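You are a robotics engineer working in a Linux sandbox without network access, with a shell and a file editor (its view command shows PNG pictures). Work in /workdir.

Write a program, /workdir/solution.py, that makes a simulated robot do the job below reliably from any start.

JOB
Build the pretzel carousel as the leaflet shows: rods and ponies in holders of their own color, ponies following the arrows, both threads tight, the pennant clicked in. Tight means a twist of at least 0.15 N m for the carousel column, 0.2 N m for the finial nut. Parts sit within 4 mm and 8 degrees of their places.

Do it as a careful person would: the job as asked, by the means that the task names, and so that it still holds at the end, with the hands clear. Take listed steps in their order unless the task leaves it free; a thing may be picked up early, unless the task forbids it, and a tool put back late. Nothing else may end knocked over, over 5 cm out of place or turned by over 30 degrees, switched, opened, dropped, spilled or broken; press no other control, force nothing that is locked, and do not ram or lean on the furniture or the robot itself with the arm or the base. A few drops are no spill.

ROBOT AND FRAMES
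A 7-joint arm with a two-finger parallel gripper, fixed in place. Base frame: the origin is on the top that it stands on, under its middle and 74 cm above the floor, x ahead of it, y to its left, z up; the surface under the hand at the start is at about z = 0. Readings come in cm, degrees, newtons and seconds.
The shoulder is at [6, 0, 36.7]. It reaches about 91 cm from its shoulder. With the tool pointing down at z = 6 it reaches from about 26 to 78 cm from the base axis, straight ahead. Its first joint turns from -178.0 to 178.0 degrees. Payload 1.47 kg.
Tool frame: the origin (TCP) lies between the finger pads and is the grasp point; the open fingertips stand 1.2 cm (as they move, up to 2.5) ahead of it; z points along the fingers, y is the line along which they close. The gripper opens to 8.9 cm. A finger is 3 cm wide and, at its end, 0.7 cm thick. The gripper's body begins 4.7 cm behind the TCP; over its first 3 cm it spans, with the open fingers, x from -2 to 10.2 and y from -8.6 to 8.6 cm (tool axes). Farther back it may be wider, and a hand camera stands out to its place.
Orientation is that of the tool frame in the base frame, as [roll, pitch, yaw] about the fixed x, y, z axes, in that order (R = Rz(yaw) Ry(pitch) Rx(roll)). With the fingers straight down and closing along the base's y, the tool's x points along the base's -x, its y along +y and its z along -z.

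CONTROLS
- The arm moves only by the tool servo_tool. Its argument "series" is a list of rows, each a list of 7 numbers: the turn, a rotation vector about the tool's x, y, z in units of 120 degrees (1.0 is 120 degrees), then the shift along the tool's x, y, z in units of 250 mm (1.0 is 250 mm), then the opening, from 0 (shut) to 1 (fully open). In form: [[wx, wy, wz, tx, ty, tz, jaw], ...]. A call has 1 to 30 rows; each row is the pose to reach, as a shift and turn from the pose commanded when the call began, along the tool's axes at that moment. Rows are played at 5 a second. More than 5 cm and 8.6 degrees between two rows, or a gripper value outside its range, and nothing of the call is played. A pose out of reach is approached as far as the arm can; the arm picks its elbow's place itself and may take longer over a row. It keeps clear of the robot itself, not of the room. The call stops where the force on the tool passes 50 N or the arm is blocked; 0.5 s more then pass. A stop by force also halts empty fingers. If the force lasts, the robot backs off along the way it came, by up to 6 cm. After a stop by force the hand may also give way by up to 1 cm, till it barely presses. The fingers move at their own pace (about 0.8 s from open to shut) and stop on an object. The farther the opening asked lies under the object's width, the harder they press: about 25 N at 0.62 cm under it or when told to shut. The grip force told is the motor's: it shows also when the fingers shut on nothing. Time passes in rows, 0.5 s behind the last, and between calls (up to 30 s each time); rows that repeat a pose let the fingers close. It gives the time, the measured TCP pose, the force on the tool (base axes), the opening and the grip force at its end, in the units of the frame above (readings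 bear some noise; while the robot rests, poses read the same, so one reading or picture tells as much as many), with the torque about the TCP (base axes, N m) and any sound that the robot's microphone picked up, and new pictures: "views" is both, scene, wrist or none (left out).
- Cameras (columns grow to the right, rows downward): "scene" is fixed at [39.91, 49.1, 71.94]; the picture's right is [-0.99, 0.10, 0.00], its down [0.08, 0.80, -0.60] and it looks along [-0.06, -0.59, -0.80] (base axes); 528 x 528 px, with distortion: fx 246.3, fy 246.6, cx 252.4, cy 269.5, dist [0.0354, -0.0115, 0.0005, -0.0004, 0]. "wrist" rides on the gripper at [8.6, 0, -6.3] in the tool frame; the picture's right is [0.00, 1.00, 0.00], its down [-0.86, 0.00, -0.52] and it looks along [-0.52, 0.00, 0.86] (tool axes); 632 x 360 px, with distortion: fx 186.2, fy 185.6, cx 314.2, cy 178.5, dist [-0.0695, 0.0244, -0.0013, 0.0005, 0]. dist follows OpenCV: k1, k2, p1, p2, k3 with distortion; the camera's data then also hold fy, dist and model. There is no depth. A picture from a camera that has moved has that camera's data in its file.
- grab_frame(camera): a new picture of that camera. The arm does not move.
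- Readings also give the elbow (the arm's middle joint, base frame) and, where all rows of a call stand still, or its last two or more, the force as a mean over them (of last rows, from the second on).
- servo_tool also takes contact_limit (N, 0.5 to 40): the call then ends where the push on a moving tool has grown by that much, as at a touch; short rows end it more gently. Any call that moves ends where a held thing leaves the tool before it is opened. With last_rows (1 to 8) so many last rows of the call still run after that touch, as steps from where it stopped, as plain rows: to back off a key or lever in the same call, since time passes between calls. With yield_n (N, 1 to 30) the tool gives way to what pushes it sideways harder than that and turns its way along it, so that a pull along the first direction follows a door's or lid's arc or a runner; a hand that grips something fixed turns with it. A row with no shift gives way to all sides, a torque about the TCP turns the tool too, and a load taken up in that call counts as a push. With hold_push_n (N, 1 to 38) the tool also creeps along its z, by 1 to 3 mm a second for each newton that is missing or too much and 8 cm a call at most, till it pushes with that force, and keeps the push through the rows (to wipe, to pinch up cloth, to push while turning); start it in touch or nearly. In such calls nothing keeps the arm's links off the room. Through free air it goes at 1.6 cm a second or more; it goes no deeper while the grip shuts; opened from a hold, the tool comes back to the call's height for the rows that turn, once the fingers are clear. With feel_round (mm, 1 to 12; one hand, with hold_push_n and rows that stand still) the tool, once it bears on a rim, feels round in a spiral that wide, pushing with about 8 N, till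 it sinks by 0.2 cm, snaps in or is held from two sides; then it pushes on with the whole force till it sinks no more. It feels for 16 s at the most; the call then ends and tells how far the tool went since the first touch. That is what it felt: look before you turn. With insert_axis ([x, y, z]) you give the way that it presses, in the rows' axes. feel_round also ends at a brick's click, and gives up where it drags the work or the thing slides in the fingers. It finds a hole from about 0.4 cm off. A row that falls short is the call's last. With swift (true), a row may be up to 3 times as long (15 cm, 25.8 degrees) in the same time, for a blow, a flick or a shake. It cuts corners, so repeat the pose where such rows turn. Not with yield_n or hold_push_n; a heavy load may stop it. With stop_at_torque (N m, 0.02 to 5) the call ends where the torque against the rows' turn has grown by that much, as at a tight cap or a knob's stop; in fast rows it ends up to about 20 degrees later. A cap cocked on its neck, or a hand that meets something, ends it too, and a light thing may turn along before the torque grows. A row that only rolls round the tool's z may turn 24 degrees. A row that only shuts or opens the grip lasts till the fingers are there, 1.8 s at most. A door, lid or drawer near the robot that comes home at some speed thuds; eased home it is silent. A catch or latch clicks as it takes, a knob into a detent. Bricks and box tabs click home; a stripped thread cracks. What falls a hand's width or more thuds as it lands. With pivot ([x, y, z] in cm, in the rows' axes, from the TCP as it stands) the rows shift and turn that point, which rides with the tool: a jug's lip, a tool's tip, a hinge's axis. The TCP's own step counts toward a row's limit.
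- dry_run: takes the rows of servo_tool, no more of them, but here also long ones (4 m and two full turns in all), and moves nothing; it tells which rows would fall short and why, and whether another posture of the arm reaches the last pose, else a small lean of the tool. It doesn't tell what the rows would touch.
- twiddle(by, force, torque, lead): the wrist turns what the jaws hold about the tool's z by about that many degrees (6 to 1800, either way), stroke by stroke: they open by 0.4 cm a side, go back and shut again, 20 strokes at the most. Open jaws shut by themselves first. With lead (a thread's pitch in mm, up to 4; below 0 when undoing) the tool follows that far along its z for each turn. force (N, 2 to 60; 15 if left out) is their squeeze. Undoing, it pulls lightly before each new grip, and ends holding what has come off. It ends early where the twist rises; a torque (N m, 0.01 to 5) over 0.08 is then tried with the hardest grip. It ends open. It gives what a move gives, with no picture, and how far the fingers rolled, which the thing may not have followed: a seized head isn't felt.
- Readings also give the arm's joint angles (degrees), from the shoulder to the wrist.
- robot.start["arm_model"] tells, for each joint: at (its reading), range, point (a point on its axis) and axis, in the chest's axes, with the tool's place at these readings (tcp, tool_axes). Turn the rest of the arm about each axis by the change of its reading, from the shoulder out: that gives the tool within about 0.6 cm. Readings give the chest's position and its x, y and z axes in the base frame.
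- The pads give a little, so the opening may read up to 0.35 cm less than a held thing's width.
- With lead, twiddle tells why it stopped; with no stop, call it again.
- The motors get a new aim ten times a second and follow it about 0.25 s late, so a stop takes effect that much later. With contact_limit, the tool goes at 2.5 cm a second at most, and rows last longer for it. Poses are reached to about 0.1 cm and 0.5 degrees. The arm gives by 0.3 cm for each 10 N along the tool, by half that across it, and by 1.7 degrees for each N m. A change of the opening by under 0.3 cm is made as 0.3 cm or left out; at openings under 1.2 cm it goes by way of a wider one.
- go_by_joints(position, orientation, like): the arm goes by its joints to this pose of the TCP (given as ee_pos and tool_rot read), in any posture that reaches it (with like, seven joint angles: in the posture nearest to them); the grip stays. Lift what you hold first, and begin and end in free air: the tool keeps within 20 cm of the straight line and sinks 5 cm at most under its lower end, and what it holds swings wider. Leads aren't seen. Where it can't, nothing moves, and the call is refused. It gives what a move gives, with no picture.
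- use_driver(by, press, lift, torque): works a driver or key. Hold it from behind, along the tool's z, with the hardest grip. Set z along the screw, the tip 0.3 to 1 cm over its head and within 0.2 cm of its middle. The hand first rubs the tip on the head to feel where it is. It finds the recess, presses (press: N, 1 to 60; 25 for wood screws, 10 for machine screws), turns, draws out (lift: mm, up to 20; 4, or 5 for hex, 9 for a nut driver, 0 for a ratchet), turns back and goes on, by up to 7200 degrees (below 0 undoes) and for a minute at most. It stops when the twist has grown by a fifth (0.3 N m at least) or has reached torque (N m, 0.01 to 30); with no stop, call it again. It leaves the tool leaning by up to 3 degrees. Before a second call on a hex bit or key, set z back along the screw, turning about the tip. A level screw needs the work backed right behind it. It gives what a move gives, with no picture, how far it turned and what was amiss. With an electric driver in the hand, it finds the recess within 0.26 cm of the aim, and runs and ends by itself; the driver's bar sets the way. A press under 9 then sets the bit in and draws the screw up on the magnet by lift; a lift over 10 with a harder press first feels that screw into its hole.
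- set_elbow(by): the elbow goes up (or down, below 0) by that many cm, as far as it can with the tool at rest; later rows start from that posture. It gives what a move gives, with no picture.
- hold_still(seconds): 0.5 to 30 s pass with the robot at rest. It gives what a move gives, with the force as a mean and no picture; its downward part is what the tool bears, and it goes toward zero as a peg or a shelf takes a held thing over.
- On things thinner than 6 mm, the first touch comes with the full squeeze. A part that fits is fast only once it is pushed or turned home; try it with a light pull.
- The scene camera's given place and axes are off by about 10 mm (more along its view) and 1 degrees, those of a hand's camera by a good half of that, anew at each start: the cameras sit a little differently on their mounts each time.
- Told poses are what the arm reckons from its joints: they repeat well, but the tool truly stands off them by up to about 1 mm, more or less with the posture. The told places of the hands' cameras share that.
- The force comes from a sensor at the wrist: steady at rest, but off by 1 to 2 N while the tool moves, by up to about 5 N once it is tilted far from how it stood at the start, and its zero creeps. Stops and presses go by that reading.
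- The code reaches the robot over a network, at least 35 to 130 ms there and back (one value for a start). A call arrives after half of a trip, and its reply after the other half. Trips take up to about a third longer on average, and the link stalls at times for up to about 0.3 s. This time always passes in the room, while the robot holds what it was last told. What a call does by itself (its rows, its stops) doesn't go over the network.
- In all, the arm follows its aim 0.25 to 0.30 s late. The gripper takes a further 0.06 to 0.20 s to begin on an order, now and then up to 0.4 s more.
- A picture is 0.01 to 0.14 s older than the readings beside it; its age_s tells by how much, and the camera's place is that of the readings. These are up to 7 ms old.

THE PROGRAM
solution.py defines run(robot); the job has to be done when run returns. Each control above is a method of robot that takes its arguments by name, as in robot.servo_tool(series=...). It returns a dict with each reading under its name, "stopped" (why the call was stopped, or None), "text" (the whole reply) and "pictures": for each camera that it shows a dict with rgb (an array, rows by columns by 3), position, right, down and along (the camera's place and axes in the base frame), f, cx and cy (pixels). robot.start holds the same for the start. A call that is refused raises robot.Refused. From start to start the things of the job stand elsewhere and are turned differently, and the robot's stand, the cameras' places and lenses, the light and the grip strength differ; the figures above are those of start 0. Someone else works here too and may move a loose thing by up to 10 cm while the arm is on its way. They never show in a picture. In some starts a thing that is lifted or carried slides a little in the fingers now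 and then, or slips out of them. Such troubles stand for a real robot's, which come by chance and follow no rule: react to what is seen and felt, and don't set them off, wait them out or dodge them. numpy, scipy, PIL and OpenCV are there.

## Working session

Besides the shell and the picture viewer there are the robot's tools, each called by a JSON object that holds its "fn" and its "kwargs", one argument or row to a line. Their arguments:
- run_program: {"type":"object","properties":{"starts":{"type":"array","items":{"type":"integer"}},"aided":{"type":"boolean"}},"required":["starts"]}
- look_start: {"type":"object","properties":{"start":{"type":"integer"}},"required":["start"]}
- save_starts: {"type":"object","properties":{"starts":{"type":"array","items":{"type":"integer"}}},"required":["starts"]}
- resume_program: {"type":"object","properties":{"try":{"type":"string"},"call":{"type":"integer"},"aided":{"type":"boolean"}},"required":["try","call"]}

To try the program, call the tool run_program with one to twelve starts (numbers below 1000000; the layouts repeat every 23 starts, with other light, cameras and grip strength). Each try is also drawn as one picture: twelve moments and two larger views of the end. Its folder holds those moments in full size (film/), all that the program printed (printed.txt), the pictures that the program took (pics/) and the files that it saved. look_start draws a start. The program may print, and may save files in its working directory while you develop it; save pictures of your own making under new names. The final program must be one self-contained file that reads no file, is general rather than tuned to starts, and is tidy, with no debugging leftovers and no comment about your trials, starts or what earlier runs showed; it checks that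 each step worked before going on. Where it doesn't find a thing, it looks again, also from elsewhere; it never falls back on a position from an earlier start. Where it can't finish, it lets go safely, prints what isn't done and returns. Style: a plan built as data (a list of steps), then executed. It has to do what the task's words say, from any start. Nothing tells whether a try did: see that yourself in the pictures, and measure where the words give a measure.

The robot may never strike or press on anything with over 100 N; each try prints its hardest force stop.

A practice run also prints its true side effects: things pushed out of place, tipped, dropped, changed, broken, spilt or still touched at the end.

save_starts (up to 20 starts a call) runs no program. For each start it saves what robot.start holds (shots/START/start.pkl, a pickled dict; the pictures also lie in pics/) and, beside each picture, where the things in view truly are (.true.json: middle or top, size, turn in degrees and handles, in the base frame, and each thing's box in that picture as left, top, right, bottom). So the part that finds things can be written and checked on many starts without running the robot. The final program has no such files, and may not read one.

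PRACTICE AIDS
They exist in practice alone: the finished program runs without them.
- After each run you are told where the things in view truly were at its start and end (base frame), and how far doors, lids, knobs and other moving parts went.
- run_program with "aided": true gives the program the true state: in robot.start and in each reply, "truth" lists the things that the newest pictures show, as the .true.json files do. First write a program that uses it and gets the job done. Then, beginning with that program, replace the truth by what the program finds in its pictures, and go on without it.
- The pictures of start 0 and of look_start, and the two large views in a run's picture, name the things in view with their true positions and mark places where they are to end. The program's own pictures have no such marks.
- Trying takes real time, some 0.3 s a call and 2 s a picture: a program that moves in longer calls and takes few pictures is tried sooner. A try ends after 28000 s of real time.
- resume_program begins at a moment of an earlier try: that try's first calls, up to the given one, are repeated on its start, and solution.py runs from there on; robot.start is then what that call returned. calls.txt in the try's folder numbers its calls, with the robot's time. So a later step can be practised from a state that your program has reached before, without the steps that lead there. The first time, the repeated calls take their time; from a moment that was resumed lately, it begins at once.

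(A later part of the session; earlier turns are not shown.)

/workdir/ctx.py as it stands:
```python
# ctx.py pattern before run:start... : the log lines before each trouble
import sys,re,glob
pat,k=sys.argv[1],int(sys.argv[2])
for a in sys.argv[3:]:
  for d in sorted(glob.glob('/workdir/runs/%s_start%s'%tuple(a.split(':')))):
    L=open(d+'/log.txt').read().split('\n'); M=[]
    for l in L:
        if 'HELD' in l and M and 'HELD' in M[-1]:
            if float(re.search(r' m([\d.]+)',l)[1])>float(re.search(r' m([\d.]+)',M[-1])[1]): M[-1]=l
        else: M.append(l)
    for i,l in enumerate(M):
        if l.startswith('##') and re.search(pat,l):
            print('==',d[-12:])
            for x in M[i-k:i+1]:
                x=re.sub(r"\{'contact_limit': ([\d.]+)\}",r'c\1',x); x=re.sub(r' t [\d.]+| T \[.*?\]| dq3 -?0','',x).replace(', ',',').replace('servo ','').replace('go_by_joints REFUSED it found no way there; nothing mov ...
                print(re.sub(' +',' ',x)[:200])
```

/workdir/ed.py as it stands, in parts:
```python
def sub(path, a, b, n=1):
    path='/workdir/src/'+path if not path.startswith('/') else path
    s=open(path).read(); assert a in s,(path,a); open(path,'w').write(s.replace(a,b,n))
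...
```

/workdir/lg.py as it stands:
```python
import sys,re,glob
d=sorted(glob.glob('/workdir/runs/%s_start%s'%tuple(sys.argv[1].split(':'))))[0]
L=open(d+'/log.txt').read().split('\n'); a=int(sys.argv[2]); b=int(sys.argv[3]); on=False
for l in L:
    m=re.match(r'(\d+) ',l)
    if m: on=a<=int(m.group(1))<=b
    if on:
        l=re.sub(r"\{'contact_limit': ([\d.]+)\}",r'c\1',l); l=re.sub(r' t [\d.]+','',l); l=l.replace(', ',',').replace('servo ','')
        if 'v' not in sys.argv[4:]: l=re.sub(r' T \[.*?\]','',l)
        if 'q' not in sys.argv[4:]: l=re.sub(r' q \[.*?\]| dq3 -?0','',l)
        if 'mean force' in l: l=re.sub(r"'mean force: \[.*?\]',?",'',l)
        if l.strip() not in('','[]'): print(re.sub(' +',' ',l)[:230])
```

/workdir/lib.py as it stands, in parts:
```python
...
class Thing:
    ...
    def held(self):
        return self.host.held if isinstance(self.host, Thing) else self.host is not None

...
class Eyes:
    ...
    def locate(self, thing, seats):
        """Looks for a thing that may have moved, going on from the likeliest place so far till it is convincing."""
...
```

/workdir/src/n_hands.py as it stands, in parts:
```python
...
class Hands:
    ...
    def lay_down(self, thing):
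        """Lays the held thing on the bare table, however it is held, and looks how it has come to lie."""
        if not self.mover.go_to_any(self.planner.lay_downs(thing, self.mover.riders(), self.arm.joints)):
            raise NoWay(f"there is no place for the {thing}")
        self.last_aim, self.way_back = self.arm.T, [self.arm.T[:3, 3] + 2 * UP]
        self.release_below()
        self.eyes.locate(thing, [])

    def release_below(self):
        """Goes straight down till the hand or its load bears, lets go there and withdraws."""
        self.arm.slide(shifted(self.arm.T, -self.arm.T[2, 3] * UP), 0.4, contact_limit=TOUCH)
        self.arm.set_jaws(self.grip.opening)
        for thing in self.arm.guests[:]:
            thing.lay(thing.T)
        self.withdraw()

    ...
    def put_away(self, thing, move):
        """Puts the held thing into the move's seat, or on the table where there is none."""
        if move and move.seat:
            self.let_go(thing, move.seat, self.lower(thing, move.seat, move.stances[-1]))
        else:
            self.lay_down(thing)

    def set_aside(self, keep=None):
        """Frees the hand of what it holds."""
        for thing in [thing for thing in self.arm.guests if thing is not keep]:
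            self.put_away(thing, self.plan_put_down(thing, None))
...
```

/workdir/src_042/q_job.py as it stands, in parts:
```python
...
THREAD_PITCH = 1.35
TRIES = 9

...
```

```bash
cd /workdir && cat src/l_eyes*
```

```text
# ---------------------------------------------------------------- looking and finding

ON_THE_TABLE = (1, 1, 0, 0, 0, 5)
NEARLY_KNOWN = (0.4, 0.4, 0.1, 0, 0, 2)
IN_A_HOLDER = (0.25, 0.25, 0.05, 0.2, 0.2, 1.5)
IN_A_ROUND_HOLDER = (0.25, 0.25, 0.05, 0.2, 0.2, 10)
LEANING = (0.2, 0.2, 0.1, 3, 3, 3)
SPINNING = (0.1, 0.1, 0.05, 0, 0, 4)
ANY_WAY = (0.6, 0.6, 0.6, 15, 15, 15)
SLIDING = (0, 0, 0.3, 0, 0, 0)
SLIDING_AND_ROCKING = (0.02, 0.15, 0.3, 4, 0.5, 0)
SLIDING_AND_ROLLING = (0.15, 0.15, 0.4, 4, 5, 0)

# How a thing may have moved in the fingers, the likeliest first: drop, pitch, roll, the spread of the fit and a handicap.
SLIPS = dict.fromkeys((BASE, GUIDE, CANOPY, NUT), [(drop, 0, 0, SLIDING, 0.1 * bool(drop)) for drop in (0, 0.5, 1, -0.5)])
SLIPS[PONY] = [(drop, pitch, 0, SLIDING_AND_ROCKING, 0.1 * bool(drop or pitch))
               for drop, pitch in itertools.product((0, 0.5, -0.6), (0, 6, 12, 18))]
SLIPS[PONY] += [(drop, pitch, roll, SLIDING_AND_ROLLING, 0.18)
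                for roll, drop, pitch in itertools.product((0, 12, -12, 25, -25, 38, -38), (0, 0.6, -0.9), (0, 10))]
WIDE_SEARCH = (9, 7, 4, 2.5, 1.5)

# Rounds of a search: the sides to look from (none: all over the table), the distance and the lean of the camera,
# how many of the earlier views are kept, how far the search reaches and how convincing its result has to be.
SEARCH_ROUNDS = [((-120, 0, 120), 28, -5, 0, 20, 0.7), ((-60, 60, 180), 21, -15, 3, 30, 0.55),
                 ((), 38, 0, 0, 200, 0.7), ((-135, -45, 45, 135), 22, -15, 0, 15, 0.45)]
PONY_HEAD = [(1.3, 0, 4.9), (1.6, 0, 5.3), (2.0, 0, 5.0), (1.0, 0, 4.8)]
ARROW_BARBS = [(0.2, -0.32, 0), (0.2, 0.32, 0), (0.35, -0.25, 0), (0.35, 0.25, 0)]


class Eyes:
    """Takes pictures with the hand's camera and keeps the scene in step with them."""

    def __init__(self, mover):
        self.mover, self.arm, self.motion, self.scene = mover, mover.arm, mover.motion, mover.scene
        self.mount = np.eye(4)

    def look(self):
        return View(self.arm.picture(), self.mount, hand_blocks(self.arm.width).moved(self.arm.T), bulk(self.arm.guests))

    def views_of(self, target, distance, side=None, lean=-31):
        """A picture of a point from a free place near the wished one, in a list that is empty where there is none."""
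        load = bulk(self.arm.guests).moved(inv(self.arm.T))
        aims = [CAMERA_PLACE + distance * (CAMERA_LOOK + (0, aside, 0)) / math.hypot(1, aside) for aside in (0, 0.9, -0.9)]
        aims = aims[1:] if load.hides(CAMERA_PLACE, np.array(aims[:1]), 0.2)[0] else aims[:1]
        choices = list(itertools.product(range(0, 360, 20), (-60, -45, -31, -15, 0, 15), aims))
        goals = [hand_pose(target, s, t) @ frame(-aim) for s, t, aim in choices]
        options = [(0.5 * strain + abs(t - lean) / 15 + norm(q - self.arm.joints) / 80
                    + (0 if side is None else abs(wrap(s - side)) / 15), goal, q)
                   for (s, t, _), goal, postures in zip(choices, goals, self.motion.postures(goals))
                   for strain, q in postures]
        hiders = STAND + bulk(thing for thing in self.scene.others() if thing.shape is LEAFLET)
        places = ((goal, q) for _, goal, q in sorted(options, key=first) if not hiders.hides(apply(goal, CAMERA_PLACE), target[None])[0])
        return [self.look()] if self.mover.go_to_any(places) else []

    def survey(self, columns, rows, distance):
        """Pictures that together cover the table."""
        shoulder = self.motion.kin.shoulder * (1, 1, 0)
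        spots = [apply(self.scene.table.T, (x, y, 0)) - shoulder for x in columns for y in rows]
        spots = [shoulder + d * np.clip(norm(d), 28, 68) / norm(d) for d in spots]
        views = []
        while spots:
            spots.sort(key=lambda spot: -norm(spot - self.arm.T[:3, 3]))
            views += self.views_of(spots.pop(), distance)
        return views

    def chart(self, views):
        return Chart(self.scene.table, views, STAND + bulk(t for t in self.scene.others() if t.shape is LEAFLET))

    def taken(self, thing):
        return cylinder(11, 0, 8) + bulk(self.scene.others(thing.family()))

    def find(self, thing, chart):
        """Puts a thing where the chart's views show it best; tells how convincing that is, from 0 to 1."""
        results, rest = [], thing.rest
        for score, pose in chart.search(thing, rest, self.taken(thing)):
            fit = Fit(thing.put(pose), self.scene, ON_THE_TABLE)
            adjust([fit], chart.views, WIDE_SEARCH)
            results.append((score * fit.match, min(score, 1.15 * fit.match), thing.T))
        _, conviction, pose = max(results, key=first)
        thing.put(pose, rest=rest)
        return conviction

    def sees(self, thing, views, spread, least=0.42, focus=None):
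        """Fits a thing to the views; tells whether it is there, or gives None where too little of it would show."""
        before, fit = thing.local, Fit(thing, self.scene, spread, focus=focus)
        adjust([fit], views, (6, 4, 2.5, 1.5))
        there, shows = bool(fit.match > least), fit.count >= (40 if thing.shape in CARRIERS else 12)
        if thing.colour:
            there &= bool(agreement(*thing.painted(thing.shape.spots)[0], views, fit.hiders) > 0.2)
        thing.local = shifted(thing.local, (before - thing.local)[2, 3] * UP) if there and shows else before
        return there if shows else None

    def track(self, thing, views, focus=None):
        """Keeps a thing's pose in step with the views."""
        thing = thing.root() if thing.fast else thing
        stands = thing.host and thing.rest == "upright"
        spread = (IN_A_ROUND_HOLDER if thing.seat.turns is ROUND else IN_A_HOLDER) if stands else NEARLY_KNOWN
        if self.sees(thing, views, spread, 0.3 if thing.shape in CARRIERS else 0.42, focus) is False:
            raise Missing(thing)

    def track_in_hand(self, thing, views):
        """Notes how the held thing has slid in the fingers, and how a pony has turned. Slim things show too little
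        of that, and so does a thing that is seen end on."""
        start, waist = thing.T, frame((0, 0, 3.3))
        about = frame((start @ waist)[:3, 3], rot("z", heading(self.arm.T[:3, 1]) - 90))
        results, sight = [(0.35, start)], apply(inv(start @ waist), views[0].eye)
        for drop, pitch, roll, spread, handicap in SLIPS.get(thing.shape, ())[:None if norm(sight[:2]) > 1.5 else 1]:
            turned = start @ waist @ frame(R=rot("y", -pitch) @ rot("x", roll)) @ inv(waist)
            thing.local = inv(self.arm.T) @ shifted(turned, -drop * UP)
            fit = Fit(thing, self.scene, spread, about)
            adjust([fit], views, (4, 2.5, 1.5))
            results.append((fit.match - handicap - (fit.count < 12), thing.T))
            if max(results, key=first)[0] > 0.85 - handicap:
                break
        T = max(results, key=first)[1]
        slid = ((start - T) @ waist)[2, 3]
        thing.local = inv(self.arm.T) @ shifted(T, slid * (abs(slid) < 0.35) * UP)

    def hole_offset(self, seat, views):
        """How far the hole in a seat's guide stands to the side of the seat."""
        if not seat.guide:
            return np.zeros(3)
        self.sees(seat.guide, views, SPINNING)
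        return min(apply(seat.guide.T, GUIDE_HOLES) - seat_pose(seat)[:3, 3], key=norm) * (1, 1, 0)

    def conviction(self, thing, views, spread):
        """Fits a thing to the views; tells how well its outline and its colours then agree with them, from 0 to 1."""
        fit = Fit(thing, self.scene, spread)
        adjust([fit], views, (6, 4, 3, 2, 1.5))
        colours = [agreement(colour, P, views, fit.hiders) for colour, P in thing.painted(thing.shape.body + thing.marks)]
        return fit.match * fit.count / (fit.count + 15) * min(1, 0.3 + np.mean(colours))

    def guesses(self, thing, views, seats, spot, reach):
        """Poses that a thing may have within reach of a spot, each with the spread of its fit and a weight."""
        last, shape, chart = thing.T, thing.shape, self.chart(views)
        for seat in (seat for seat in seats if norm(seat_pose(seat)[:3, 3] - spot) < reach + 10):
            turns = seat.turns if len(seat.turns) < 3 else range(0, 360 // len(shape.turns), 20)
            yield from ((seat_pose(seat, turn), LEANING, 1.1) for turn in turns)
        for rest in shape.rests:
            for _, pose in chart.search(thing.put(last), rest, self.taken(thing), spot, reach):
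                yield pose, ON_THE_TABLE, 1.1
        yield last, ON_THE_TABLE if shape in CARRIERS else ANY_WAY, 1.0
        if shape not in CARRIERS:
            places = chart.places[::2, ::2].reshape(-1, 3)
            places = places[np.linalg.norm((places - spot)[:, :2], axis=1) < reach]
            places, around = np.concatenate([places + z * UP for z in np.arange(0.5, 18)]), self.scene.others([thing])
            places = places[np.abs((self.scene.table.top + bulk(around)).nearest(places) - 2) < 2.5]
            for pose in tumbled_poses(thing, views, [other for other in around if other.shape not in CARRIERS], places):
                yield pose, ANY_WAY, 1.0

    def likeliest(self, thing, views, seats, spot, reach):
        """The most convincing pose of a thing, with its conviction."""
        with in_thought([thing]):
            return max(((weight * self.conviction(thing.put(pose), views, spread), thing.T)
                        for pose, spread, weight in self.guesses(thing, views, seats, spot, reach)), key=first)

    def locate(self, thing, seats):
        """Looks for a thing that may have moved, going on from the likeliest place so far till it is convincing."""
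        seats = self.scene.vacant([seat for seat in (*seats, *thing.berths) if seat], thing)
        if thing.held:
            below, fall = self.scene.obstacles(), (shifted(thing.T, -z * UP) for z in np.arange(0, thing.T[2, 3] + 10, 0.5))
            thing.put(next((T for T in fall if below.gap(moved_balls(T, thing.shape.balls)) < 0.3), thing.T), rest=thing.rest)
        spot, views, best = apply(thing.T, thing.shape.balls[:, :3]).mean(axis=0), [], (0, None)
        for sides, distance, lean, kept, reach, enough in SEARCH_ROUNDS:
            views = views[:kept]
            for side in heading(spot - self.motion.kin.shoulder) + np.array(sides):
                views += self.views_of(spot, distance + 6 * (thing.shape in CARRIERS), side, lean)
            views += [] if sides else self.survey((-45, -15, 15, 45), (-18, 18), distance)
            found = self.likeliest(thing, views, seats, spot, reach) if len(views) > 1 else (0, None)
            best = max(best, found, key=first)
            if best[0] > enough:
                return thing.lay(best[1], seats)
            if best[0] > 0.3 or (found[0] and not sides):
                spot = apply((best if sides else found)[1], thing.shape.balls[:, :3]).mean(axis=0)
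        raise Missing(thing)

    def take_stock(self, kit):
        """Finds every thing of the kit, looking again from other places while one is missing."""
        self.arm.slide(shifted(self.arm.T, max(0, TALLEST + 8 - self.arm.T[2, 3]) * UP))
        views = []
        for columns, rows, distance in (((-33, 0, 33), (-15, 15), 46), ((-45, -15, 15, 45), (-25, 0, 25), 50)):
            views += self.survey(columns, rows, distance)
            self.scene.table, self.scene.things, missing = Table(views), [], []
            chart = self.chart(views)
            self.find(kit.base, chart)
            self.mount = adjust([Fit(kit.base, self.scene, ON_THE_TABLE)], views, WIDE_SEARCH, self.mount)
            chart = self.chart(views)
            for thing in kit.loose:
                if self.find(thing, chart) < 0.5:
                    missing.append(thing)
                    continue
                self.scene.things += thing.family()
                chart = self.chart(views) if thing is kit.leaflet else chart
            if not missing:
                break
        if set(missing) - {kit.peg_block}:
            raise Trouble("not found: " + ", ".join(map(str, missing)))
        self.scene.explored = True
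        return views

    def study(self, kit, views):
        """Looks closely at the holders, so as to settle the camera's mount, all colours and all directions."""
        shoulder, close = self.motion.kin.shoulder, []
        for turn in (0, 40):
            wishes = [(kit.base, (0, 0, BASE_TOP), 26, heading(kit.base.T[:3, 3] - shoulder) + s, -10) for s in (-120, -40, 40, 120)]
            wishes += [(kit.tray, (0, 0, 4), 27, yaw_of(kit.tray.T) + s, 10) for s in (-90, 90)]
            wishes += [(kit.rack, (0, 11.8, 4), 20, yaw_of(kit.rack.T) + 90, 0)]
            for thing, point, distance, side, lean in wishes:
                close += self.views_of(apply(thing.T, point), distance, side + turn, lean)
            self.mount = adjust([Fit(thing, self.scene, ON_THE_TABLE) for thing in (kit.base, kit.guide, kit.canopy)],
                                views + close, (4, 2.5, 1.5, 1.5), self.mount)
            adjust([Fit(thing, self.scene, ON_THE_TABLE) for thing in self.scene.things if not thing.host], views + close)
            if self.read_colours(kit, views + close) & self.read_directions(kit, close):
                return
        raise Trouble("the colours or directions of the parts can't be made out")

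    def read_colours(self, kit, views):
        """Names the colours of parts and holders; tells whether there is a holder for each part."""
        def colour_of(thing, P, colours):
            hiders = STAND + bulk(self.scene.others([thing]))
            return max(colours, key=lambda colour: agreement(colour, apply(thing.T, P), views, hiders))

        for part, colours in [(rod, ROD_COLOURS) for rod in kit.rods] + [(pony, PONY_COLOURS) for pony in kit.ponies]:
            part.colour = colour_of(part, part.shape.spots[0][1], colours)
        rims = [(apply(T, CUP_RIM), ROD_COLOURS) for T in CUPS] + [(apply(T, SLOT_RIM), PONY_COLOURS) for T in SLOTS]
        kit.base.marks = [(colour_of(kit.base, P, colours), P) for P, colours in rims]
        return sorted(part.colour for part in kit.rods + kit.ponies) == sorted(colour for colour, _ in kit.base.marks)

    def read_directions(self, kit, views):
        """Makes out which way the arrows, the ponies and the pennant point; tells whether all of it was plain."""
        half_turn = flat(0, 0, 180)
        lightness = [tones_at(np.concatenate([apply(kit.base.T @ T @ turn, ARROW_BARBS) for T in ARROWS]), views, STAND)[:, 2]
                     for turn in (np.eye(4), half_turn)]
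        margins = [np.mean(lightness[0]) - np.mean(lightness[1])]
        kit.ride = 0 if margins[0] > 0 else 180
        for pony in kit.ponies:
            hiders = STAND + bulk(self.scene.others([pony]))
            ahead, behind = (agreement(pony.colour, apply(T, PONY_HEAD), views, hiders) for T in (pony.T, pony.T @ half_turn))
            pony.local = pony.local if ahead > behind else pony.local @ half_turn
            margins.append(ahead - behind)
        pennant = kit.pennant
        hiders = STAND + bulk(self.scene.others([pennant, kit.rack]))
        flags = {yaw: agreement("green", apply(seat_pose(pennant.seat, yaw) @ PENNANT_SAG, pennant.shape.spots[0][1]), views, hiders)
                 for yaw in range(0, 360, 10)}
        yaw = max(flags, key=flags.get)
        pennant.local = pennant.seat.pose @ flat(0, 0, yaw) @ PENNANT_SAG
        return min(np.abs(margins)) > 0.08
```

```bash
cd /workdir && cat src/g_fit*; cat t_see.py; cat t_ov.py
```

```text
# ---------------------------------------------------------------- things and where they sit

# A place for a thing: 'turns' are the yaws that fit as well, 'lift' is how far above it the thing is free,
# 'depth' how far it goes in below the last rim that could hold it up, 'spins' whether the hand turns round there,
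# 'guide' a loose plate that it passes on the way in.
Seat = collections.namedtuple("Seat", "host pose turns lift depth spins rest guide",
                              defaults=(ROUND, 1.0, 1.2, False, "upright", None))


class Thing:
    """Something on the table. Its pose is kept relative to its host, so it follows whatever it stands in.
    It is 'fast' once it is screwed or clicked to its host."""

    def __init__(self, name, shape, colour=None, berths=()):
        self.name, self.shape, self.colour, self.berths = name, shape, colour, berths
        self.host, self.local, self.seat, self.guests, self.marks = None, np.eye(4), None, [], []
        self.rest, self.fast = next(iter(shape.rests)), False

    def __str__(self):
        return f"{self.colour} {self.name}" if self.colour else self.name

    @property
    def T(self):
        return self.host.T @ self.local if self.host else self.local

    @property
    def held(self):
        return self.host.held if isinstance(self.host, Thing) else self.host is not None

    def put(self, local, host=None, rest="upright", seat=None):
        if self.host:
            self.host.guests.remove(self)
        if host:
            host.guests.append(self)
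        self.host, self.local, self.rest, self.seat = host, local, rest, seat
        return self

    def settle(self, seat, turn=0.0):
        return self.put(seat.pose @ flat(0, 0, turn), seat.host, seat.rest, seat)

    def lay(self, T, seats=()):
        """Takes a pose in which the thing was seen: in one of the seats, or else loose and named by its nearest rest."""
        for seat in seats:
            D = inv(seat_pose(seat)) @ T
            if norm(D[:2, 3]) < 0.45 and -1 < D[2, 3] < 0.45 and D[2, 2] > math.cos(math.radians(10)):
                aligned = seat.turns is ROUND or any(abs(wrap(yaw_of(D) - turn)) < 6 for turn in seat.turns)
                return self.put(inv(seat.host.T) @ T, seat.host, seat.rest, seat if aligned else seat._replace())
        spun = [T @ flat(0, 0, turn) for turn in (range(360) if self.shape.turns is ROUND else (0,))]
        name, T = max(itertools.product(self.shape.rests, spun), key=lambda way: self.shape.rests[way[0]].pose[2, :3] @ way[1][2, :3])
        on_top = T[2, 3] > self.shape.rests[name].pose[2, 3] + 0.3
        return self.put(T, None, name, Seat(None, T, lift=3.0) if on_top else None)

    def grips(self):
        """The grips for the way it lies; none where it lies askew."""
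        pose, grips = self.shape.rests[self.rest]
        return grips if pose[2, :3] @ self.T[2, :3] > math.cos(math.radians(10)) else []

    def painted(self, spots):
        """Coloured spots of its shape as (colour, points in the base frame)."""
        return [(self.colour if colour == "own" else colour, apply(self.T, P)) for colour, P in spots]

    def root(self):
        return self.host.root() if isinstance(self.host, Thing) else self

    def family(self):
        return [self] + [member for guest in self.guests for member in guest.family()]

    def blocks(self):
        return self.shape.blocks.moved(self.T)


def bulk(things):
    return sum((thing.blocks() for thing in things), Blocks())


@contextlib.contextmanager
def in_thought(things):
    """Lets things be moved in the scene, and puts them back afterwards."""
    before = [(thing.local, thing.host, thing.rest, thing.seat) for thing in things]
    try:
        yield
    finally:
        for thing, state in zip(things, before):
            thing.put(*state)


def seat_pose(seat, turn=0.0):
    return (seat.host.T if seat.host else np.eye(4)) @ seat.pose @ flat(0, 0, turn)


class Scene:
    """The table and the things on it, as last seen."""

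    def __init__(self, table):
        self.table, self.things, self.explored = table, [], False

    def others(self, things=()):
        return [thing for thing in self.things if thing not in things and not thing.held]

    def vacant(self, seats, thing):
        """Those of the seats that are free for a thing."""
        return [seat for seat in seats if not any(norm((other.T - seat_pose(seat))[:3, 3]) < 1
                                                  for other in self.others([thing, seat.host]))]

    def roomy(self, thing):
        """Whether a thing lies well away from all else."""
        return (self.table.room + bulk(self.others(thing.family()))).gap(moved_balls(thing.T, thing.shape.balls)) > 5

    def obstacles(self, without=()):
        return self.table.room + self.table.top + (bulk(self.others(without)) if self.explored else self.table.unexplored)

    def spots(self, thing, shoulder, rest="upright", apart=8):
        """Seats on the bare table: roomy ones at a handy distance from the arm first."""
        P = apply(self.table.T, grid(*(np.arange(-h, h, 2.0) for h in self.table.half)).reshape(-1, 3))
        balls = moved_balls(thing.shape.rests[rest].pose, thing.shape.balls)
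        middle = (balls.min(axis=0) + balls.max(axis=0))[:2] / 2
        size = (np.linalg.norm(balls[:, :2] - middle, axis=1) + balls[:, 3]).max()
        blocks = self.table.room + bulk(self.others(thing.family()))
        foot, waist, head = (blocks.nearest(P + z * UP) for z in (1, 8, 20))
        foot = np.minimum(foot, waist) - size
        cost = (((np.linalg.norm((P - shoulder)[:, :2], axis=1) - 44) / 12) ** 2 + 4 * np.maximum(0, 1 - head / 26)
                + 1.5 * np.maximum(0, 1 - foot / 8) + np.linalg.norm(P - thing.T[:3, 3], axis=1) / 50)
        cost[(foot < 1.5) | (self.table.inset(P) < size + 3)] = np.inf
        while np.isfinite(cost.min()):
            p = P[np.argmin(cost)]
            cost[np.linalg.norm(P - p, axis=1) < apart] = np.inf
            if rest == "upright":
                yield Seat(None, flat(*p[:2], yaw_of(thing.T)))
                continue
            for yaw in heading(p - shoulder) + np.array([70, -70]):
                yield Seat(None, flat(*p[:2], yaw) @ flat(*-middle) @ thing.shape.rests[rest].pose, (0,), rest=rest)


# ---------------------------------------------------------------- fitting outlines to pictures

def seen_outline(things, view, hiders):
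    """Points on the things' outlines that the view should show, their pixels and the outline's normals there."""
    rows = []
    for thing in things:
        for solid in thing.shape.solids:
            W = thing.T @ solid.T
            r = solid.outline(apply(inv(W), view.eye))
            rows.append(np.c_[apply(W, r[:, :3]), r[:, 3:6] @ W[:3, :3].T, r[:, 6:] @ W[:3, :3].T])
    rows = np.concatenate(rows)
    rows = rows[view.inside(view.project(rows[:, :3]), 5)]
    for blocks, grow in ((bulk(things), -0.06), (hiders, 0.1), (view.gripper if things[0].held else view.hand, 0.15)):
        rows = rows[~blocks.hides(view.eye, rows[:, :3], grow)]
    P, along = rows[:, :3], rows[:, 3:6] / np.linalg.norm(rows[:, 3:6], axis=1, keepdims=True)
    uv = view.project(P)
    tangent = view.project(P + 0.01 * along) - uv
    normal = tangent[:, ::-1] * (-1, 1) / (np.linalg.norm(tangent, axis=1, keepdims=True) + 1e-12)
    outward = ((view.project(P + 0.01 * rows[:, 6:]) - uv) * normal).sum(axis=1, keepdims=True)
    return P, uv, normal * np.sign(outward)


def edge_offsets(view, uv, normal, radius):
    """Pixels along each normal to the nearest clear edge, or nan. A wide search heeds only where the table begins."""
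    steps = np.arange(-radius - 1, radius + 1.01, 0.25)
    line = sample(view.likeness("table") if radius > 6 else view.smooth, uv[:, None] + normal[:, None] * steps[:, None])
    change, steps = line[:, 8:] - line[:, :-8], steps[4:-4]
    contrast = 50 * change if radius > 6 else np.linalg.norm(change, axis=2)
    peaks = np.zeros(contrast.shape, bool)
    peaks[:, 2:-2] = (contrast[:, 2:-2] >= contrast[:, 1:-3]) & (contrast[:, 2:-2] > contrast[:, 3:-1])
    k = np.clip(np.argmax(peaks * contrast * np.exp(-0.5 * (steps / radius) ** 2), axis=1), 2, len(steps) - 3)
    i = np.arange(len(k))
    a, b, c = contrast[i, k - 2], contrast[i, k], contrast[i, k + 2]
    offset = steps[k] + 0.5 * np.clip(0.5 * (a - c) / np.minimum(a - 2 * b + c, -1e-6), -1, 1)
    return np.where(peaks[i, k] & (b > 14), offset, np.nan)


class Fit:
    """A thing whose pose is to be fitted: 'spread' tells how far it may be off along and about the axes of the frame
    'about', and 'focus' is a point near which the outline counts most."""

    def __init__(self, thing, scene, spread, about=None, focus=None):
        self.thing, self.spread, self.focus = thing, np.maximum(spread, 1e-4), focus
        self.members = [member for member in thing.family() if norm((member.T - thing.T)[:2, 3]) < 0.5]
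        self.hiders = STAND + bulk(scene.others(self.members))
        self.about, self.before = frame(thing.T[:3, 3]) if about is None else about, thing.T
        self.count, self.match = 0, 0.0

    def weights(self, P):
        return np.ones(len(P)) if self.focus is None else 0.3 + 3 * np.exp(-((P - self.focus) ** 2).sum(axis=1) / 12)

    def set(self, x):
        T = self.about @ twist(x) @ inv(self.about) @ self.before
        self.thing.local = inv(self.thing.host.T) @ T if self.thing.host else T


def slopes(T, P, pull):
    """Change of the pixel offsets with a shift (cm) and a turn (degrees) in the frame T."""
    pull = pull @ T[:3, :3]
    return np.c_[pull, np.cross(apply(inv(T), P), pull) * math.pi / 180]


def adjust(fits, views, radii=(5, 3, 2, 1.5), mount=None):
    """Moves the things till their outlines lie on the pictures' edges; with 'mount' also the camera on its bracket."""
    spread = np.concatenate([fit.spread for fit in fits] + [np.full(6, 1e-4 if mount is None else 0.7)])
    x = np.zeros(len(spread))
    for radius in radii:
        A, b, heed, owner = [], [], [], []
        for (k, fit), view in itertools.product(enumerate(fits), views):
            P, uv, normal = seen_outline(fit.members, view, fit.hiders)
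            pull = np.stack([((view.project(P + 0.01 * e) - uv) * normal).sum(axis=1) * 100 for e in np.eye(3)], axis=1)
            J = np.zeros((len(P), len(x)))
            J[:, 6 * k:6 * k + 6], J[:, -6:] = slopes(fit.about @ twist(x[6 * k:6 * k + 6]), P, pull), -slopes(view.T, P, pull)
            A.append(J)
            b.append(edge_offsets(view, uv, normal, radius))
            heed.append(fit.weights(P))
            owner.append(np.full(len(P), k))
        A, b, heed, owner = map(np.concatenate, (A, b, heed, owner))
        found, b, step = np.isfinite(b), np.nan_to_num(b), np.zeros(len(x))
        for scale in np.maximum(0.35, 0.6 * radius * 0.7 ** np.arange(10)):
            weight = 2 * heed * found / (1 + ((b - A @ step) / scale / 1.5) ** 2) ** 2
            step = np.linalg.solve((A.T * weight) @ A + np.diag(spread ** -2), (A.T * weight) @ b - x / spread ** 2)
        close = found & (np.abs(b - A @ step) < 0.8)
        x += step
        for k, fit in enumerate(fits):
            fit.set(x[6 * k:6 * k + 6])
            fit.count = int((owner == k).sum())
            fit.match = close[owner == k].sum() / max(fit.count, 1)
        for view in views if mount is not None else ():
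            view.T = view.told @ mount @ twist(x[-6:])
    return None if mount is None else mount @ twist(x[-6:])


# t_see.py run:start name pics... : crops with the believed outline
import sys; sys.path.insert(0,'/workdir')
import devrun
from dv import *
r,st=sys.argv[1].split(':'); d=rdir(r,st)[0]; name=sys.argv[2]; ims=[]
for n in map(int,sys.argv[3:]):
    e=devrun.load(d+'/s%03d.pkl'%n); v=pview(d+'/p%03d.pkl'%n,e.mount)
    t=[t for t in e.scene.things if name in str(t)][0]
    f=Fit(t,e.scene,NEARLY_KNOWN)
    ims.append(overlay(f.members,v,400,f.hiders,pad=25,label=str(n)))
sheet(ims,min(3,len(ims)))
import sys; sys.path.insert(0,'/workdir')
from dv import *
import devrun
ims=[]
for a in sys.argv[1:]:
    r,s,ns=a.split(':'); d=rdir(r,s)[0]
    for n in ns.split(','):
        e=devrun.load(d+'/s%03d.pkl'%int(n)); v=pview(d+'/p%03d.pkl'%int(n),e.mount)
        t=e.arm.guests[0] if e.arm.guests else min([t for t in e.scene.things if not t.guests],key=lambda t:norm(t.T[:3,3]-e.arm.T[:3,3]))
        ims.append(overlay([t],v,400,pad=25,label=s+' '+n))
sheet(ims,4)
```

```bash
cd /workdir && python3 lg.py 042:243 34 52 | cut -c1-200; python3 t_see.py 042:243 column 15 16 17 18 19 20; grep -n "COLUMN" src/*.py | cut -c1-220
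```

```text
34 c7.0 n2 d2.50 dq3 7 [45.84,8.11,4.09] [-180.0,-14.9,47.3] F [0.1,-0.1,-0.3] w 3.36
35 c4.0 n4 d1.00 dq3 4 [45.8,8.08,3.05] [-180.0,-14.9,47.3] F [0.1,0.1,-0.3] w 3.36
36 n1 d0.00 [45.81,8.1,3.06] [-180.0,-14.9,47.4] F [0.3,0.2,0.1] w 2.2
37 n2 d1.00 dq3 -4 [45.84,8.04,4.01] [-180.0,-14.9,47.3] F [-0.1,-0.1,-1.1] w 2.17
38 n14 d14.40 dq3 -29 [45.81,8.24,18.47] [-180.0,-15.0,47.3] F [0.0,0.0,-1.1] w 2.17
38 go_by_joints REFUSED it found no way there; nothing moved {'position': [69.3,-11.3,36.2],'like': [13.0,12.0,-26.6,114.5,-84.1,9.6,74.6],'orientation': [150.7,-49.6,7.8]}
39 go_by dq 5 [62.73,3.44,26.42] [160.4,-37.7,32.5] F [0.3,0.2,-1.1] w 2.17
40 go_by dq 1 [69.21,-11.28,36.3] [150.8,-49.3,7.7] F [0.1,0.1,-0.5] w 2.17
41 go_by dq 7 [53.69,-28.43,39.83] [168.3,-25.3,-56.2] F [0.0,0.4,-0.4] w 2.17
42 go_by dq 1 [44.2,-19.64,23.97] [174.4,26.4,-87.0] F [0.1,0.1,-1.1] w 2.17
43 go_by dq 0 [48.12,-14.63,26.22] [-179.9,77.9,-117.4] F [0.8,0.0,-1.1] w 2.17
44 pic p015
45 c7.0 n7 d16.75 [48.15,-14.65,9.49] [-179.8,77.8,-117.2] F [0.8,0.0,-1.1] w 2.17
46 pic p016
47 c7.0 n2 d2.50 [48.1,-14.64,6.99] [-179.9,77.8,-117.3] F [0.8,-0.2,-1.0] w 2.17
48 c3.0 n9 d2.00 [48.13,-14.64,6.49] [-179.9,77.9,-117.3] F [0.6,-0.1,0.1] w 2.17
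 ['stopped in row 4: TOUCH']
49 n1 d0.00 [48.12,-14.64,6.49] [-179.9,77.8,-117.3] F [0.6,0.0,-0.4] w 3.36
50 n2 d0.52 [48.15,-14.73,7.04] [-179.7,77.9,-117.2] F [1.0,-0.2,-0.2] w 3.36
51 n18 d19.25 dq3 -1 [48.07,-14.76,26.27] [-179.9,77.9,-117.3] F [0.8,0.0,-0.5] w 3.36
52 n1 d0.00 [48.08,-14.76,26.26] [-179.8,77.9,-117.2] F [0.9,-0.2,-0.5] w 2.75
src/f_shapes.py:103:COLUMN = Shape(
src/f_shapes.py:243:SLIM = (ROD, COLUMN, PENNANT)
src/p_kit.py:22:        self.base, self.column, self.guide = Thing("base", BASE), Thing("column", COLUMN), Thing("rod guide", GUIDE)
src/q_job.py:8:THREADS = {COLUMN: Thread(0.5, 0.12, 0.15, 0.21), NUT: Thread(0.85, 0.25, 0.2, 0.25)}
```

View /workdir/v/a.png

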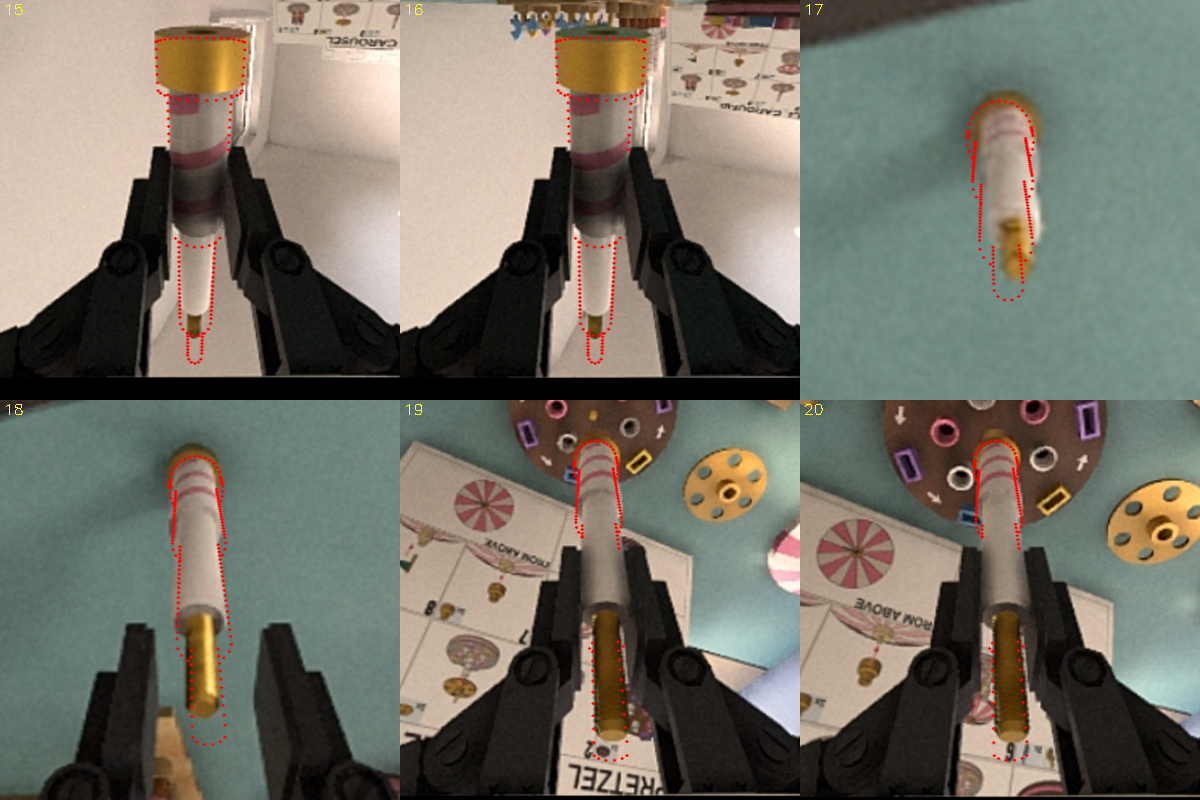

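```bash
cd /workdir && cat > t_weak.py <<'E'
import re,glob,collections,numpy as np
st=collections.defaultdict(list)
for d in sorted(glob.glob('runs/04[0-9]_start*')):
    L=open(d+'/log.txt').read().split('\n'); pic=None
    for l in L:
        m=re.match(r'\d+ pic p(\d+)',l)
        if m: pic=int(m[1])
        m=re.match(r'\s+fit (.*?)\s+n(\d+) m([\d.]+) .*?(?:\| err \[\s*(\S+)\s+(\S+?)\s*\].*tilt (\d+))?( dyaw.*)?$',l)
        if m and 'HELD' not in l:
            name=m[1].split()[-1]; e=np.hypot(float(m[4]),float(m[5])) if m[4] else np.nan
            st[name].append((float(m[3]),int(m[2]),e,d[5:],pic,m[6]))
for k,v in st.items():
    a=np.array([x[:3] for x in v]); print(k,len(v),'match pct',np.percentile(a[:,0],[2,10,50]).round(2),'err pct',np.nanpercentile(a[:,2],[50,90,98]).round(2))
    if k in('column','nut','guide','canopy','pennant'):
        for x in v:
            if x[0]<0.6 and x[1]>12 and k!='guide': print('    ',x)
E
python3 t_weak.py 2>/dev/null | cut -c1-120 | head -70
```

```text
base 1384 match pct [0.   0.55 0.83] err pct [0.1 0.2 0.5]
leaflet 58 match pct [0.07 0.13 0.47] err pct [nan nan nan]
canopy 105 match pct [0.51 0.7  0.99] err pct [0.08 0.2  0.37]
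     (0.06, 136, np.float64(6.995176909842953), '041_start233', 127, '0')
     (0.08, 137, np.float64(6.369693870195019), '041_start241', 124, '0')
     (0.5, 639, np.float64(0.20124611797498107), '042_start248', 5, '0')
     (0.58, 613, np.float64(0.17029386365926402), '042_start252', 5, '0')
rack 116 match pct [0.48 0.58 0.74] err pct [nan nan nan]
tray 262 match pct [0.44 0.49 0.6 ] err pct [nan nan nan]
guide 459 match pct [0.75 0.82 0.89] err pct [0.08 0.16 0.22]
block 29 match pct [0.64 0.69 0.73] err pct [nan nan nan]
column 201 match pct [0.47 0.75 0.86] err pct [0.13 0.26 0.55]
     (0.36, 481, np.float64(0.47853944456021597), '041_start230', 5, '93')
     (0.38, 628, np.float64(0.5508175741568165), '041_start236', 5, '93')
     (0.47, 305, np.float64(0.5852349955359812), '041_start238', 5, '93')
     (0.57, 150, np.float64(0.7900632886041472), '042_start243', 17, '0')
     (0.45, 150, np.float64(0.8586617494683223), '042_start243', 18, '0')
     (0.34, 703, np.float64(0.7170076708097342), '042_start250', 5, '93')
nut 103 match pct [0.14 0.65 0.84] err pct [nan nan nan]
     (0.0, 71, nan, '041_start231', 126, None)
     (0.49, 72, nan, '041_start240', 122, None)
     (0.48, 73, nan, '041_start240', 129, None)
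     (0.34, 73, nan, '041_start240', 130, None)
     (0.14, 69, nan, '041_start240', 156, None)
     (0.2, 79, nan, '041_start240', 174, None)
     (0.59, 179, nan, '042_start252', 5, None)
rod 660 match pct [0.57 0.64 0.8 ] err pct [0.09 0.19 0.25]
pony 935 match pct [0.52 0.66 0.8 ] err pct [0.08 0.16 0.37]
pennant 95 match pct [0.59 0.72 0.83] err pct [nan nan nan]
     (0.47, 79, nan, '041_start235', 212, None)
     (0.54, 80, nan, '042_start249', 118, None)
```

```bash
cd /workdir && python3 - <<'E'
from ed import *
sub('n_hands.py','''"""Lays the held thing on the bare table, however it is held, and looks how it has come to lie."""''','''"""Lays the held thing on the bare table, however it is held."""''')
sub('n_hands.py','''        self.release_below()
        self.eyes.locate(thing, [])
''','''        self.release_below()
''')
sub('n_hands.py','''        """Puts the held thing into the move's seat, or on the table where there is none."""
''','''        """Puts the held thing into the move's seat, or on the table where there is none; there it is looked at anew."""
''')
sub('n_hands.py','''            self.lay_down(thing)

''','''            self.lay_down(thing)
        if not thing.host:
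            self.eyes.locate(thing, [])

''')
sub('q_job.py','TRIES = 9','TRIES = 12')
E
sh mk.sh; grep -n "^##" runs/042_start252/log.txt | cut -c1-150; python3 ctx.py "look over the base: " 14 042:252
```

```text
46:## prepared [81s]
47:## done: make room round the base [87s]
119:## done: screw on the column [259s]
164:## done: seat the rod guide [318s]
195:## done: seat the white rod [352s]
225:## done: seat the white rod [387s]
255:## done: seat the white rod [421s]
286:## done: seat the pink rod [455s]
316:## done: seat the pink rod [487s]
347:## done: seat the pink rod [521s]
620:## seat the purple pony: the purple pony doesn't go in [613s]
696:## seat the purple pony: things don't stand as planned [660s]
711:## seat the purple pony: no grip serves for the purple pony [717s]
817:## done: seat the purple pony [771s]
872:## done: seat the yellow pony [802s]
1068:## done: seat the yellow pony [870s]
1323:## done: seat the blue pony [969s]
1503:## done: seat the blue pony [1045s]
1840:## done: seat the purple pony [1256s]
1879:## done: look over the base [1304s]
1882:## done: seat the blue pony [1307s]
1917:## done: seat the canopy [1355s]
1961:## done: screw on the finial nut [1646s]
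2041:## done: click in the pennant [1747s]
2042:## end real 1747s cpu 169s mem 363
```

```bash
cd /workdir && sed -n 1841,1882p runs/042_start252/log.txt | cut -c1-170; sed -n 690,722p runs/042_start252/log.txt | sed 's/ T \[.*\] w/ w/' | cut -c1-170
```

```text
617 go_by  dq 3 t 1303.6 [34.94, 21.72, 20.99] [164.6, 26.9, 178.1] F [-0.9, -0.2, -0.6] T [0.03, -0.13, 0.0] w 6.49 q [21, -18, 6, 170, -50, -4, -104]
618 go_by  dq 1 t 1306.5 [47.13, 3.01, 32.83] [158.5, -20.2, 25.2] F [-0.3, 0.0, -0.6] T [-0.06, -0.06, 0.0] w 6.49 q [-5, -27, 14, 152, -18, 31, 0]
619 go_by  dq 1 t 1309.5 [36.64, 3.15, 23.7] [-180.0, 0.0, -120.1] F [-0.1, -0.1, -0.1] T [-0.02, -0.01, 0.0] w 6.49 q [-22, -28, 29, 156, 17, 50, 112]
620 pic p140
621 go_by  dq 1 t 1312.0 [43.99, 4.41, 23.76] [-180.0, 0.2, -39.8] F [-0.4, -0.1, 0.1] T [-0.01, -0.06, 0.0] w 6.49 q [6, -9, 1, 143, 0, 46, 46]
622 pic p141
623 go_by  dq 1 t 1314.9 [42.41, 13.27, 23.68] [179.9, 0.1, 60.0] F [-0.5, -0.3, -0.5] T [0.01, -0.06, 0.0] w 6.49 q [19, -8, 1, 142, 0, 46, -40]
624 pic p142
625 go_by  dq 0 t 1317.5 [35.05, 11.92, 23.66] [179.9, 0.0, 139.9] F [0.0, 0.6, 0.0] T [-0.12, 0.01, 0.0] w 6.49 q [22, -23, 0, 156, 0, 48, -118]
626 pic p143
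   fit base  n1184 m0.74 [-0.11  0.01 -0.03] [-0.   0.  -0.2] | err [-0.13 -0.01] z0 -0.0/0.0 tilt 0 dyaw -0.4
   fit pink rod  n104 m0.70 [-0.09 -0.01  0.07] [ 0.5  0.5 -0. ] | err [-0.06 -0.01] z0 2.7/2.6 tilt 0
   fit pink rod  n121 m0.73 [-0.04  0.    0.06] [0.4 0.3 0. ] | err [-0.09  0.03] z0 2.7/2.6 tilt 0
   fit pink rod  n122 m0.80 [-0.07 -0.08  0.04] [-0.2  0.3  0. ] | err [-0.11 -0.01] z0 2.6/2.6 tilt 0
   fit white rod  n126 m0.86 [0.18 0.02 0.05] [ 0.7 -0.8  0. ] | err [0.02 0.05] z0 2.7/2.6 tilt 0
   fit white rod  n114 m0.88 [ 0.07 -0.06  0.06] [-0.1 -0.3 -0. ] | err [ 0.06 -0.02] z0 2.7/2.6 tilt 0
   fit white rod  n102 m0.83 [-0.02 -0.06  0.08] [0.3 0.1 0. ] | err [-0.04  0.04] z0 2.7/2.6 tilt 0
   fit blue pony  n160 m0.62 [ 0.11 -0.15 -0.01] [-0.6 -0.4  0.2] | err [ 0.04 -0.08] z0 2.6/2.6 tilt 0 dyaw -0.1
   fit yellow pony  n125 m0.81 [ 0.05 -0.06  0.  ] [-1.  -0.3 -0.7] | err [ 0.03 -0.08] z0 2.6/2.6 tilt 0 dyaw -0.1
   fit purple pony  n142 m0.67 [ 0.05 -0.01  0.02] [ 0.1 -0.5 -1.2] | err [-0.07  0.06] z0 2.6/2.6 tilt 0 dyaw -0.6
   fit blue pony  n165 m0.53 [ 0.01  0.07 -0.  ] [ 1.9 -0.  -0.3] | err [-0.1   0.02] z0 2.6/2.6 tilt 0 dyaw -0.6
627 go_by  dq 7 t 1324.4 [43.76, 13.04, 24.35] [-180.0, -15.0, -100.0] F [-0.1, 0.2, 0.2] T [-0.06, 0.0, 0.01] w 6.49 q [18, 0, 7, 131, -14, 59, 134]
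628 pic p144
629 go_by  dq 1 t 1328.2 [49.43, 16.07, 23.55] [-180.0, 0.1, 20.2] F [-0.3, -0.1, -0.2] T [-0.01, -0.04, 0.0] w 6.49 q [22, 6, -1, 126, 0, 48, 0]
630 pic p145
631 go_by  dq 2 t 1331.5 [39.47, 17.83, 23.45] [179.8, 0.0, 140.0] F [-0.3, -0.1, 0.2] T [-0.02, -0.05, -0.01] w 6.49 q [26, -10, 2, 144, 0, 46, -112]
632 pic p146
   locate blue pony 3 conv 0.54 tilt 1 | at [44.2, 13.9, 5.6] err [-0.1  -0.03 -0.08] tilt 0
633 go_by  dq 1 t 1339.0 [49.1, 14.0, 16.39] [-180.0, 14.9, 0.0] F [-0.3, 0.4, 0.3] T [-0.08, -0.05, 0.01] w 6.49 q [17, 21, -1, 117, 5, 57, 13]
634 pic p147
635 go_by  dq 2 t 1341.5 [44.32, 16.2, 17.37] [-179.9, 0.2, 80.0] F [-0.4, -0.2, 0.3] T [0.0, -0.06, 0.0] w 6.49 q [21, 5, 2, 139, -1, 36, -56]
636 pic p148
637 go_by  dq 0 t 1344.0 [48.09, 21.79, 25.19] [-175.8, -10.8, 143.2] F [-0.3, -0.2, 0.0] T [0.0, -0.04, -0.01] w 6.49 q [-2, 14, 28, 114, 1, 63, -118]
638 go_by  dq 1 t 1345.6 [47.83, 15.41, 16.86] [179.8, -31.0, -159.9] F [-0.4, 0.2, -0.5] T [-0.07, -0.01, 0.01] w 6.49 q [-26, 50, 59, 97, -34, 89, -154]
639 pic p149
   locate blue pony 6 conv 0.60 tilt 2 | at [44.2, 13.9, 5.6] err [-0.11 -0.02 -0.06] tilt 0
   fit yellow pony  n124 m0.80 [-0.08  0.01 -0.02] [ 1.4  1.3 -1. ] | err [-0.17 -0.01] z0 2.6/2.6 tilt 0 dyaw -0.3
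   fit purple pony  n145 m0.66 [ 0.06 -0.01  0.03] [-0.4  0.4 -0.4] | err [-0.09  0.01] z0 2.6/2.6 tilt 0 dyaw -0.8
## done: look over the base [1304s]
640 pic p150
   fit blue pony  n65 m0.85 [-0.06  0.06  0.01] [ 0.4  0.3 -0.2] | err [-0.15  0.02] z0 2.5/2.6 tilt 0 dyaw -1.2
## done: seat the blue pony [1307s]
   fit purple pony HELD n43 m0.12 [ 0.01 -0.    0.1 ] [ 2.6 -3.3  0. ] | err [-0.49 -0.22] z0 16.7/15.5 tilt 6 dyaw 0.1
   fit purple pony HELD n44 m0.16 [ 0.   -0.04  0.15] [-2.1 -0.   0. ] | err [-0.41 -0.24] z0 16.0/15.5 tilt 6 dyaw -0.2
   fit purple pony HELD n46 m0.15 [-0.03  0.06 -0.09] [ 0.7  0.  -0. ] | err [-0.57 -0.22] z0 15.9/15.5 tilt 6 dyaw -0.1
   fit purple pony HELD n39 m0.28 [-0.03  0.09 -0.16] [ 2.  -0.6  0. ] | err [-0.55 -0.19] z0 17.3/15.5 tilt 6 dyaw -0.3
   fit purple pony HELD n35 m0.23 [ 0.03 -0.11  0.01] [ 2.   4.2 -0. ] | err [-0.34 -0.25] z0 17.5/15.5 tilt 6 dyaw 0.2
   fit pony tray  n154 m0.57 [ 0.36  0.16 -0.02] [0. 0. 0.] 
## seat the purple pony: things don't stand as planned [660s]
319 servo  n2 d0.00 dq3 0 t 684.2 [21.19, -28.72, 21.42] [179.7, 21.0, -126.3] F [-0.7, -0.3, -0.4] w 0.82 q [-68, -8, -4, 145, 19, 57, 42]
320 go_by  dq 4 t 687.6 [50.99, -9.62, 29.79] [-160.3, 8.4, -56.6] F [-0.3, -0.2, -0.4] w 0.82 q [-20, -3, 0, 128, 26, 52, 22]
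321 go_by  dq 2 t 690.3 [33.94, 29.84, 9.1] [-159.9, 14.8, 30.0] F [-0.6, -0.2, 0.1] w 0.82 q [36, 24, 2, 130, 32, 43, -16]
322 servo {'contact_limit': 3.0} n24 d9.09 dq3 1 t 693.2 [34.05, 29.78, 5.4] [-159.9, 14.8, 30.0] F [-0.3, 0.0, 0.3] w 0.82 q [36, 30, 3, 129, 34, 38, -19]
    ['stopped in row 11: TOUCH']
323 servo  n1 d0.00 dq3 0 t 695.3 [33.92, 29.94, 5.4] [-159.9, 14.8, 30.0] F [-0.4, -0.5, 0.0] w 2.04 q [36, 30, 3, 129, 35, 38, -19]
324 servo  n6 d5.70 dq3 -1 t 697.1 [33.79, 29.97, 11.08] [-159.9, 14.8, 29.9] F [-0.6, -0.2, -0.4] w 2.01 q [36, 20, 2, 131, 31, 45, -14]
325 go_by  dq 1 t 700.8 [34.89, 24.71, 21.56] [-180.0, -0.2, -80.0] F [-0.6, 0.1, -0.1] w 2.04 q [40, -7, 1, 145, 0, 42, 121]
326 pic p080
327 go_by  dq 6 t 704.2 [38.34, 34.21, 21.57] [179.9, 0.1, 40.1] F [-0.2, -0.6, 0.0] w 2.01 q [40, 9, 6, 126, -2, 45, 8]
328 pic p081
329 go_by  dq 9 t 707.5 [28.37, 32.48, 21.56] [-179.9, -0.1, 160.0] F [-0.5, 0.3, 0.0] w 2.01 q [47, -4, 9, 142, 1, 42, -105]
330 pic p082
   locate purple pony 3 conv 0.73 tilt 90 | at [34.2, 28.7, 0.4] err [-0.02 -0.01 -0.  ] tilt 90
## seat the purple pony: no grip serves for the purple pony [717s]
331 go_by  dq 12 t 742.6 [35.48, 22.92, 18.08] [179.8, -0.1, -80.0] F [-0.3, 0.3, 0.2] w 2.01 q [26, -3, 12, 148, 1, 36, 117]
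332 pic p083
333 go_by  dq 2 t 745.9 [38.97, 32.41, 18.11] [180.0, -0.1, 39.9] F [-0.4, 0.1, -0.1] w 2.01 q [43, 11, 2, 129, 0, 39, 5]
334 pic p084
335 go_by  dq 14 t 749.3 [29.02, 30.61, 18.1] [179.8, 0.1, 160.0] F [-0.1, 0.2, -0.1] w 2.04 q [40, -2, 14, 146, 1, 35, -107]
336 pic p085
   locate purple pony 3 conv 0.72 tilt 90 | at [34.2, 28.7, 0.4] err [-0.    0.02 -0.  ] tilt 90
337 servo  n1 d0.00 dq3 0 t 754.1 [29.0, 30.62, 18.09] [179.8, 0.1, 159.9] F [-0.1, 0.4, -0.1] w 6.43 q [40, -2, 14, 146, 1, 35, -107]
338 go_by  dq 1 t 755.9 [44.88, -5.47, 30.72] [-177.2, 12.7, 149.6] F [-0.6, 0.1, 0.1] w 6.43 q [20, -22, -23, 144, -23, 49, -138]
339 go_by  dq 1 t 757.7 [25.12, -20.29, 13.96] [-179.9, 15.2, 144.0] F [0.0, 0.1, -0.1] w 6.43 q [-10, -21, -60, 174, -66, 11, -149]
340 pic p086
```

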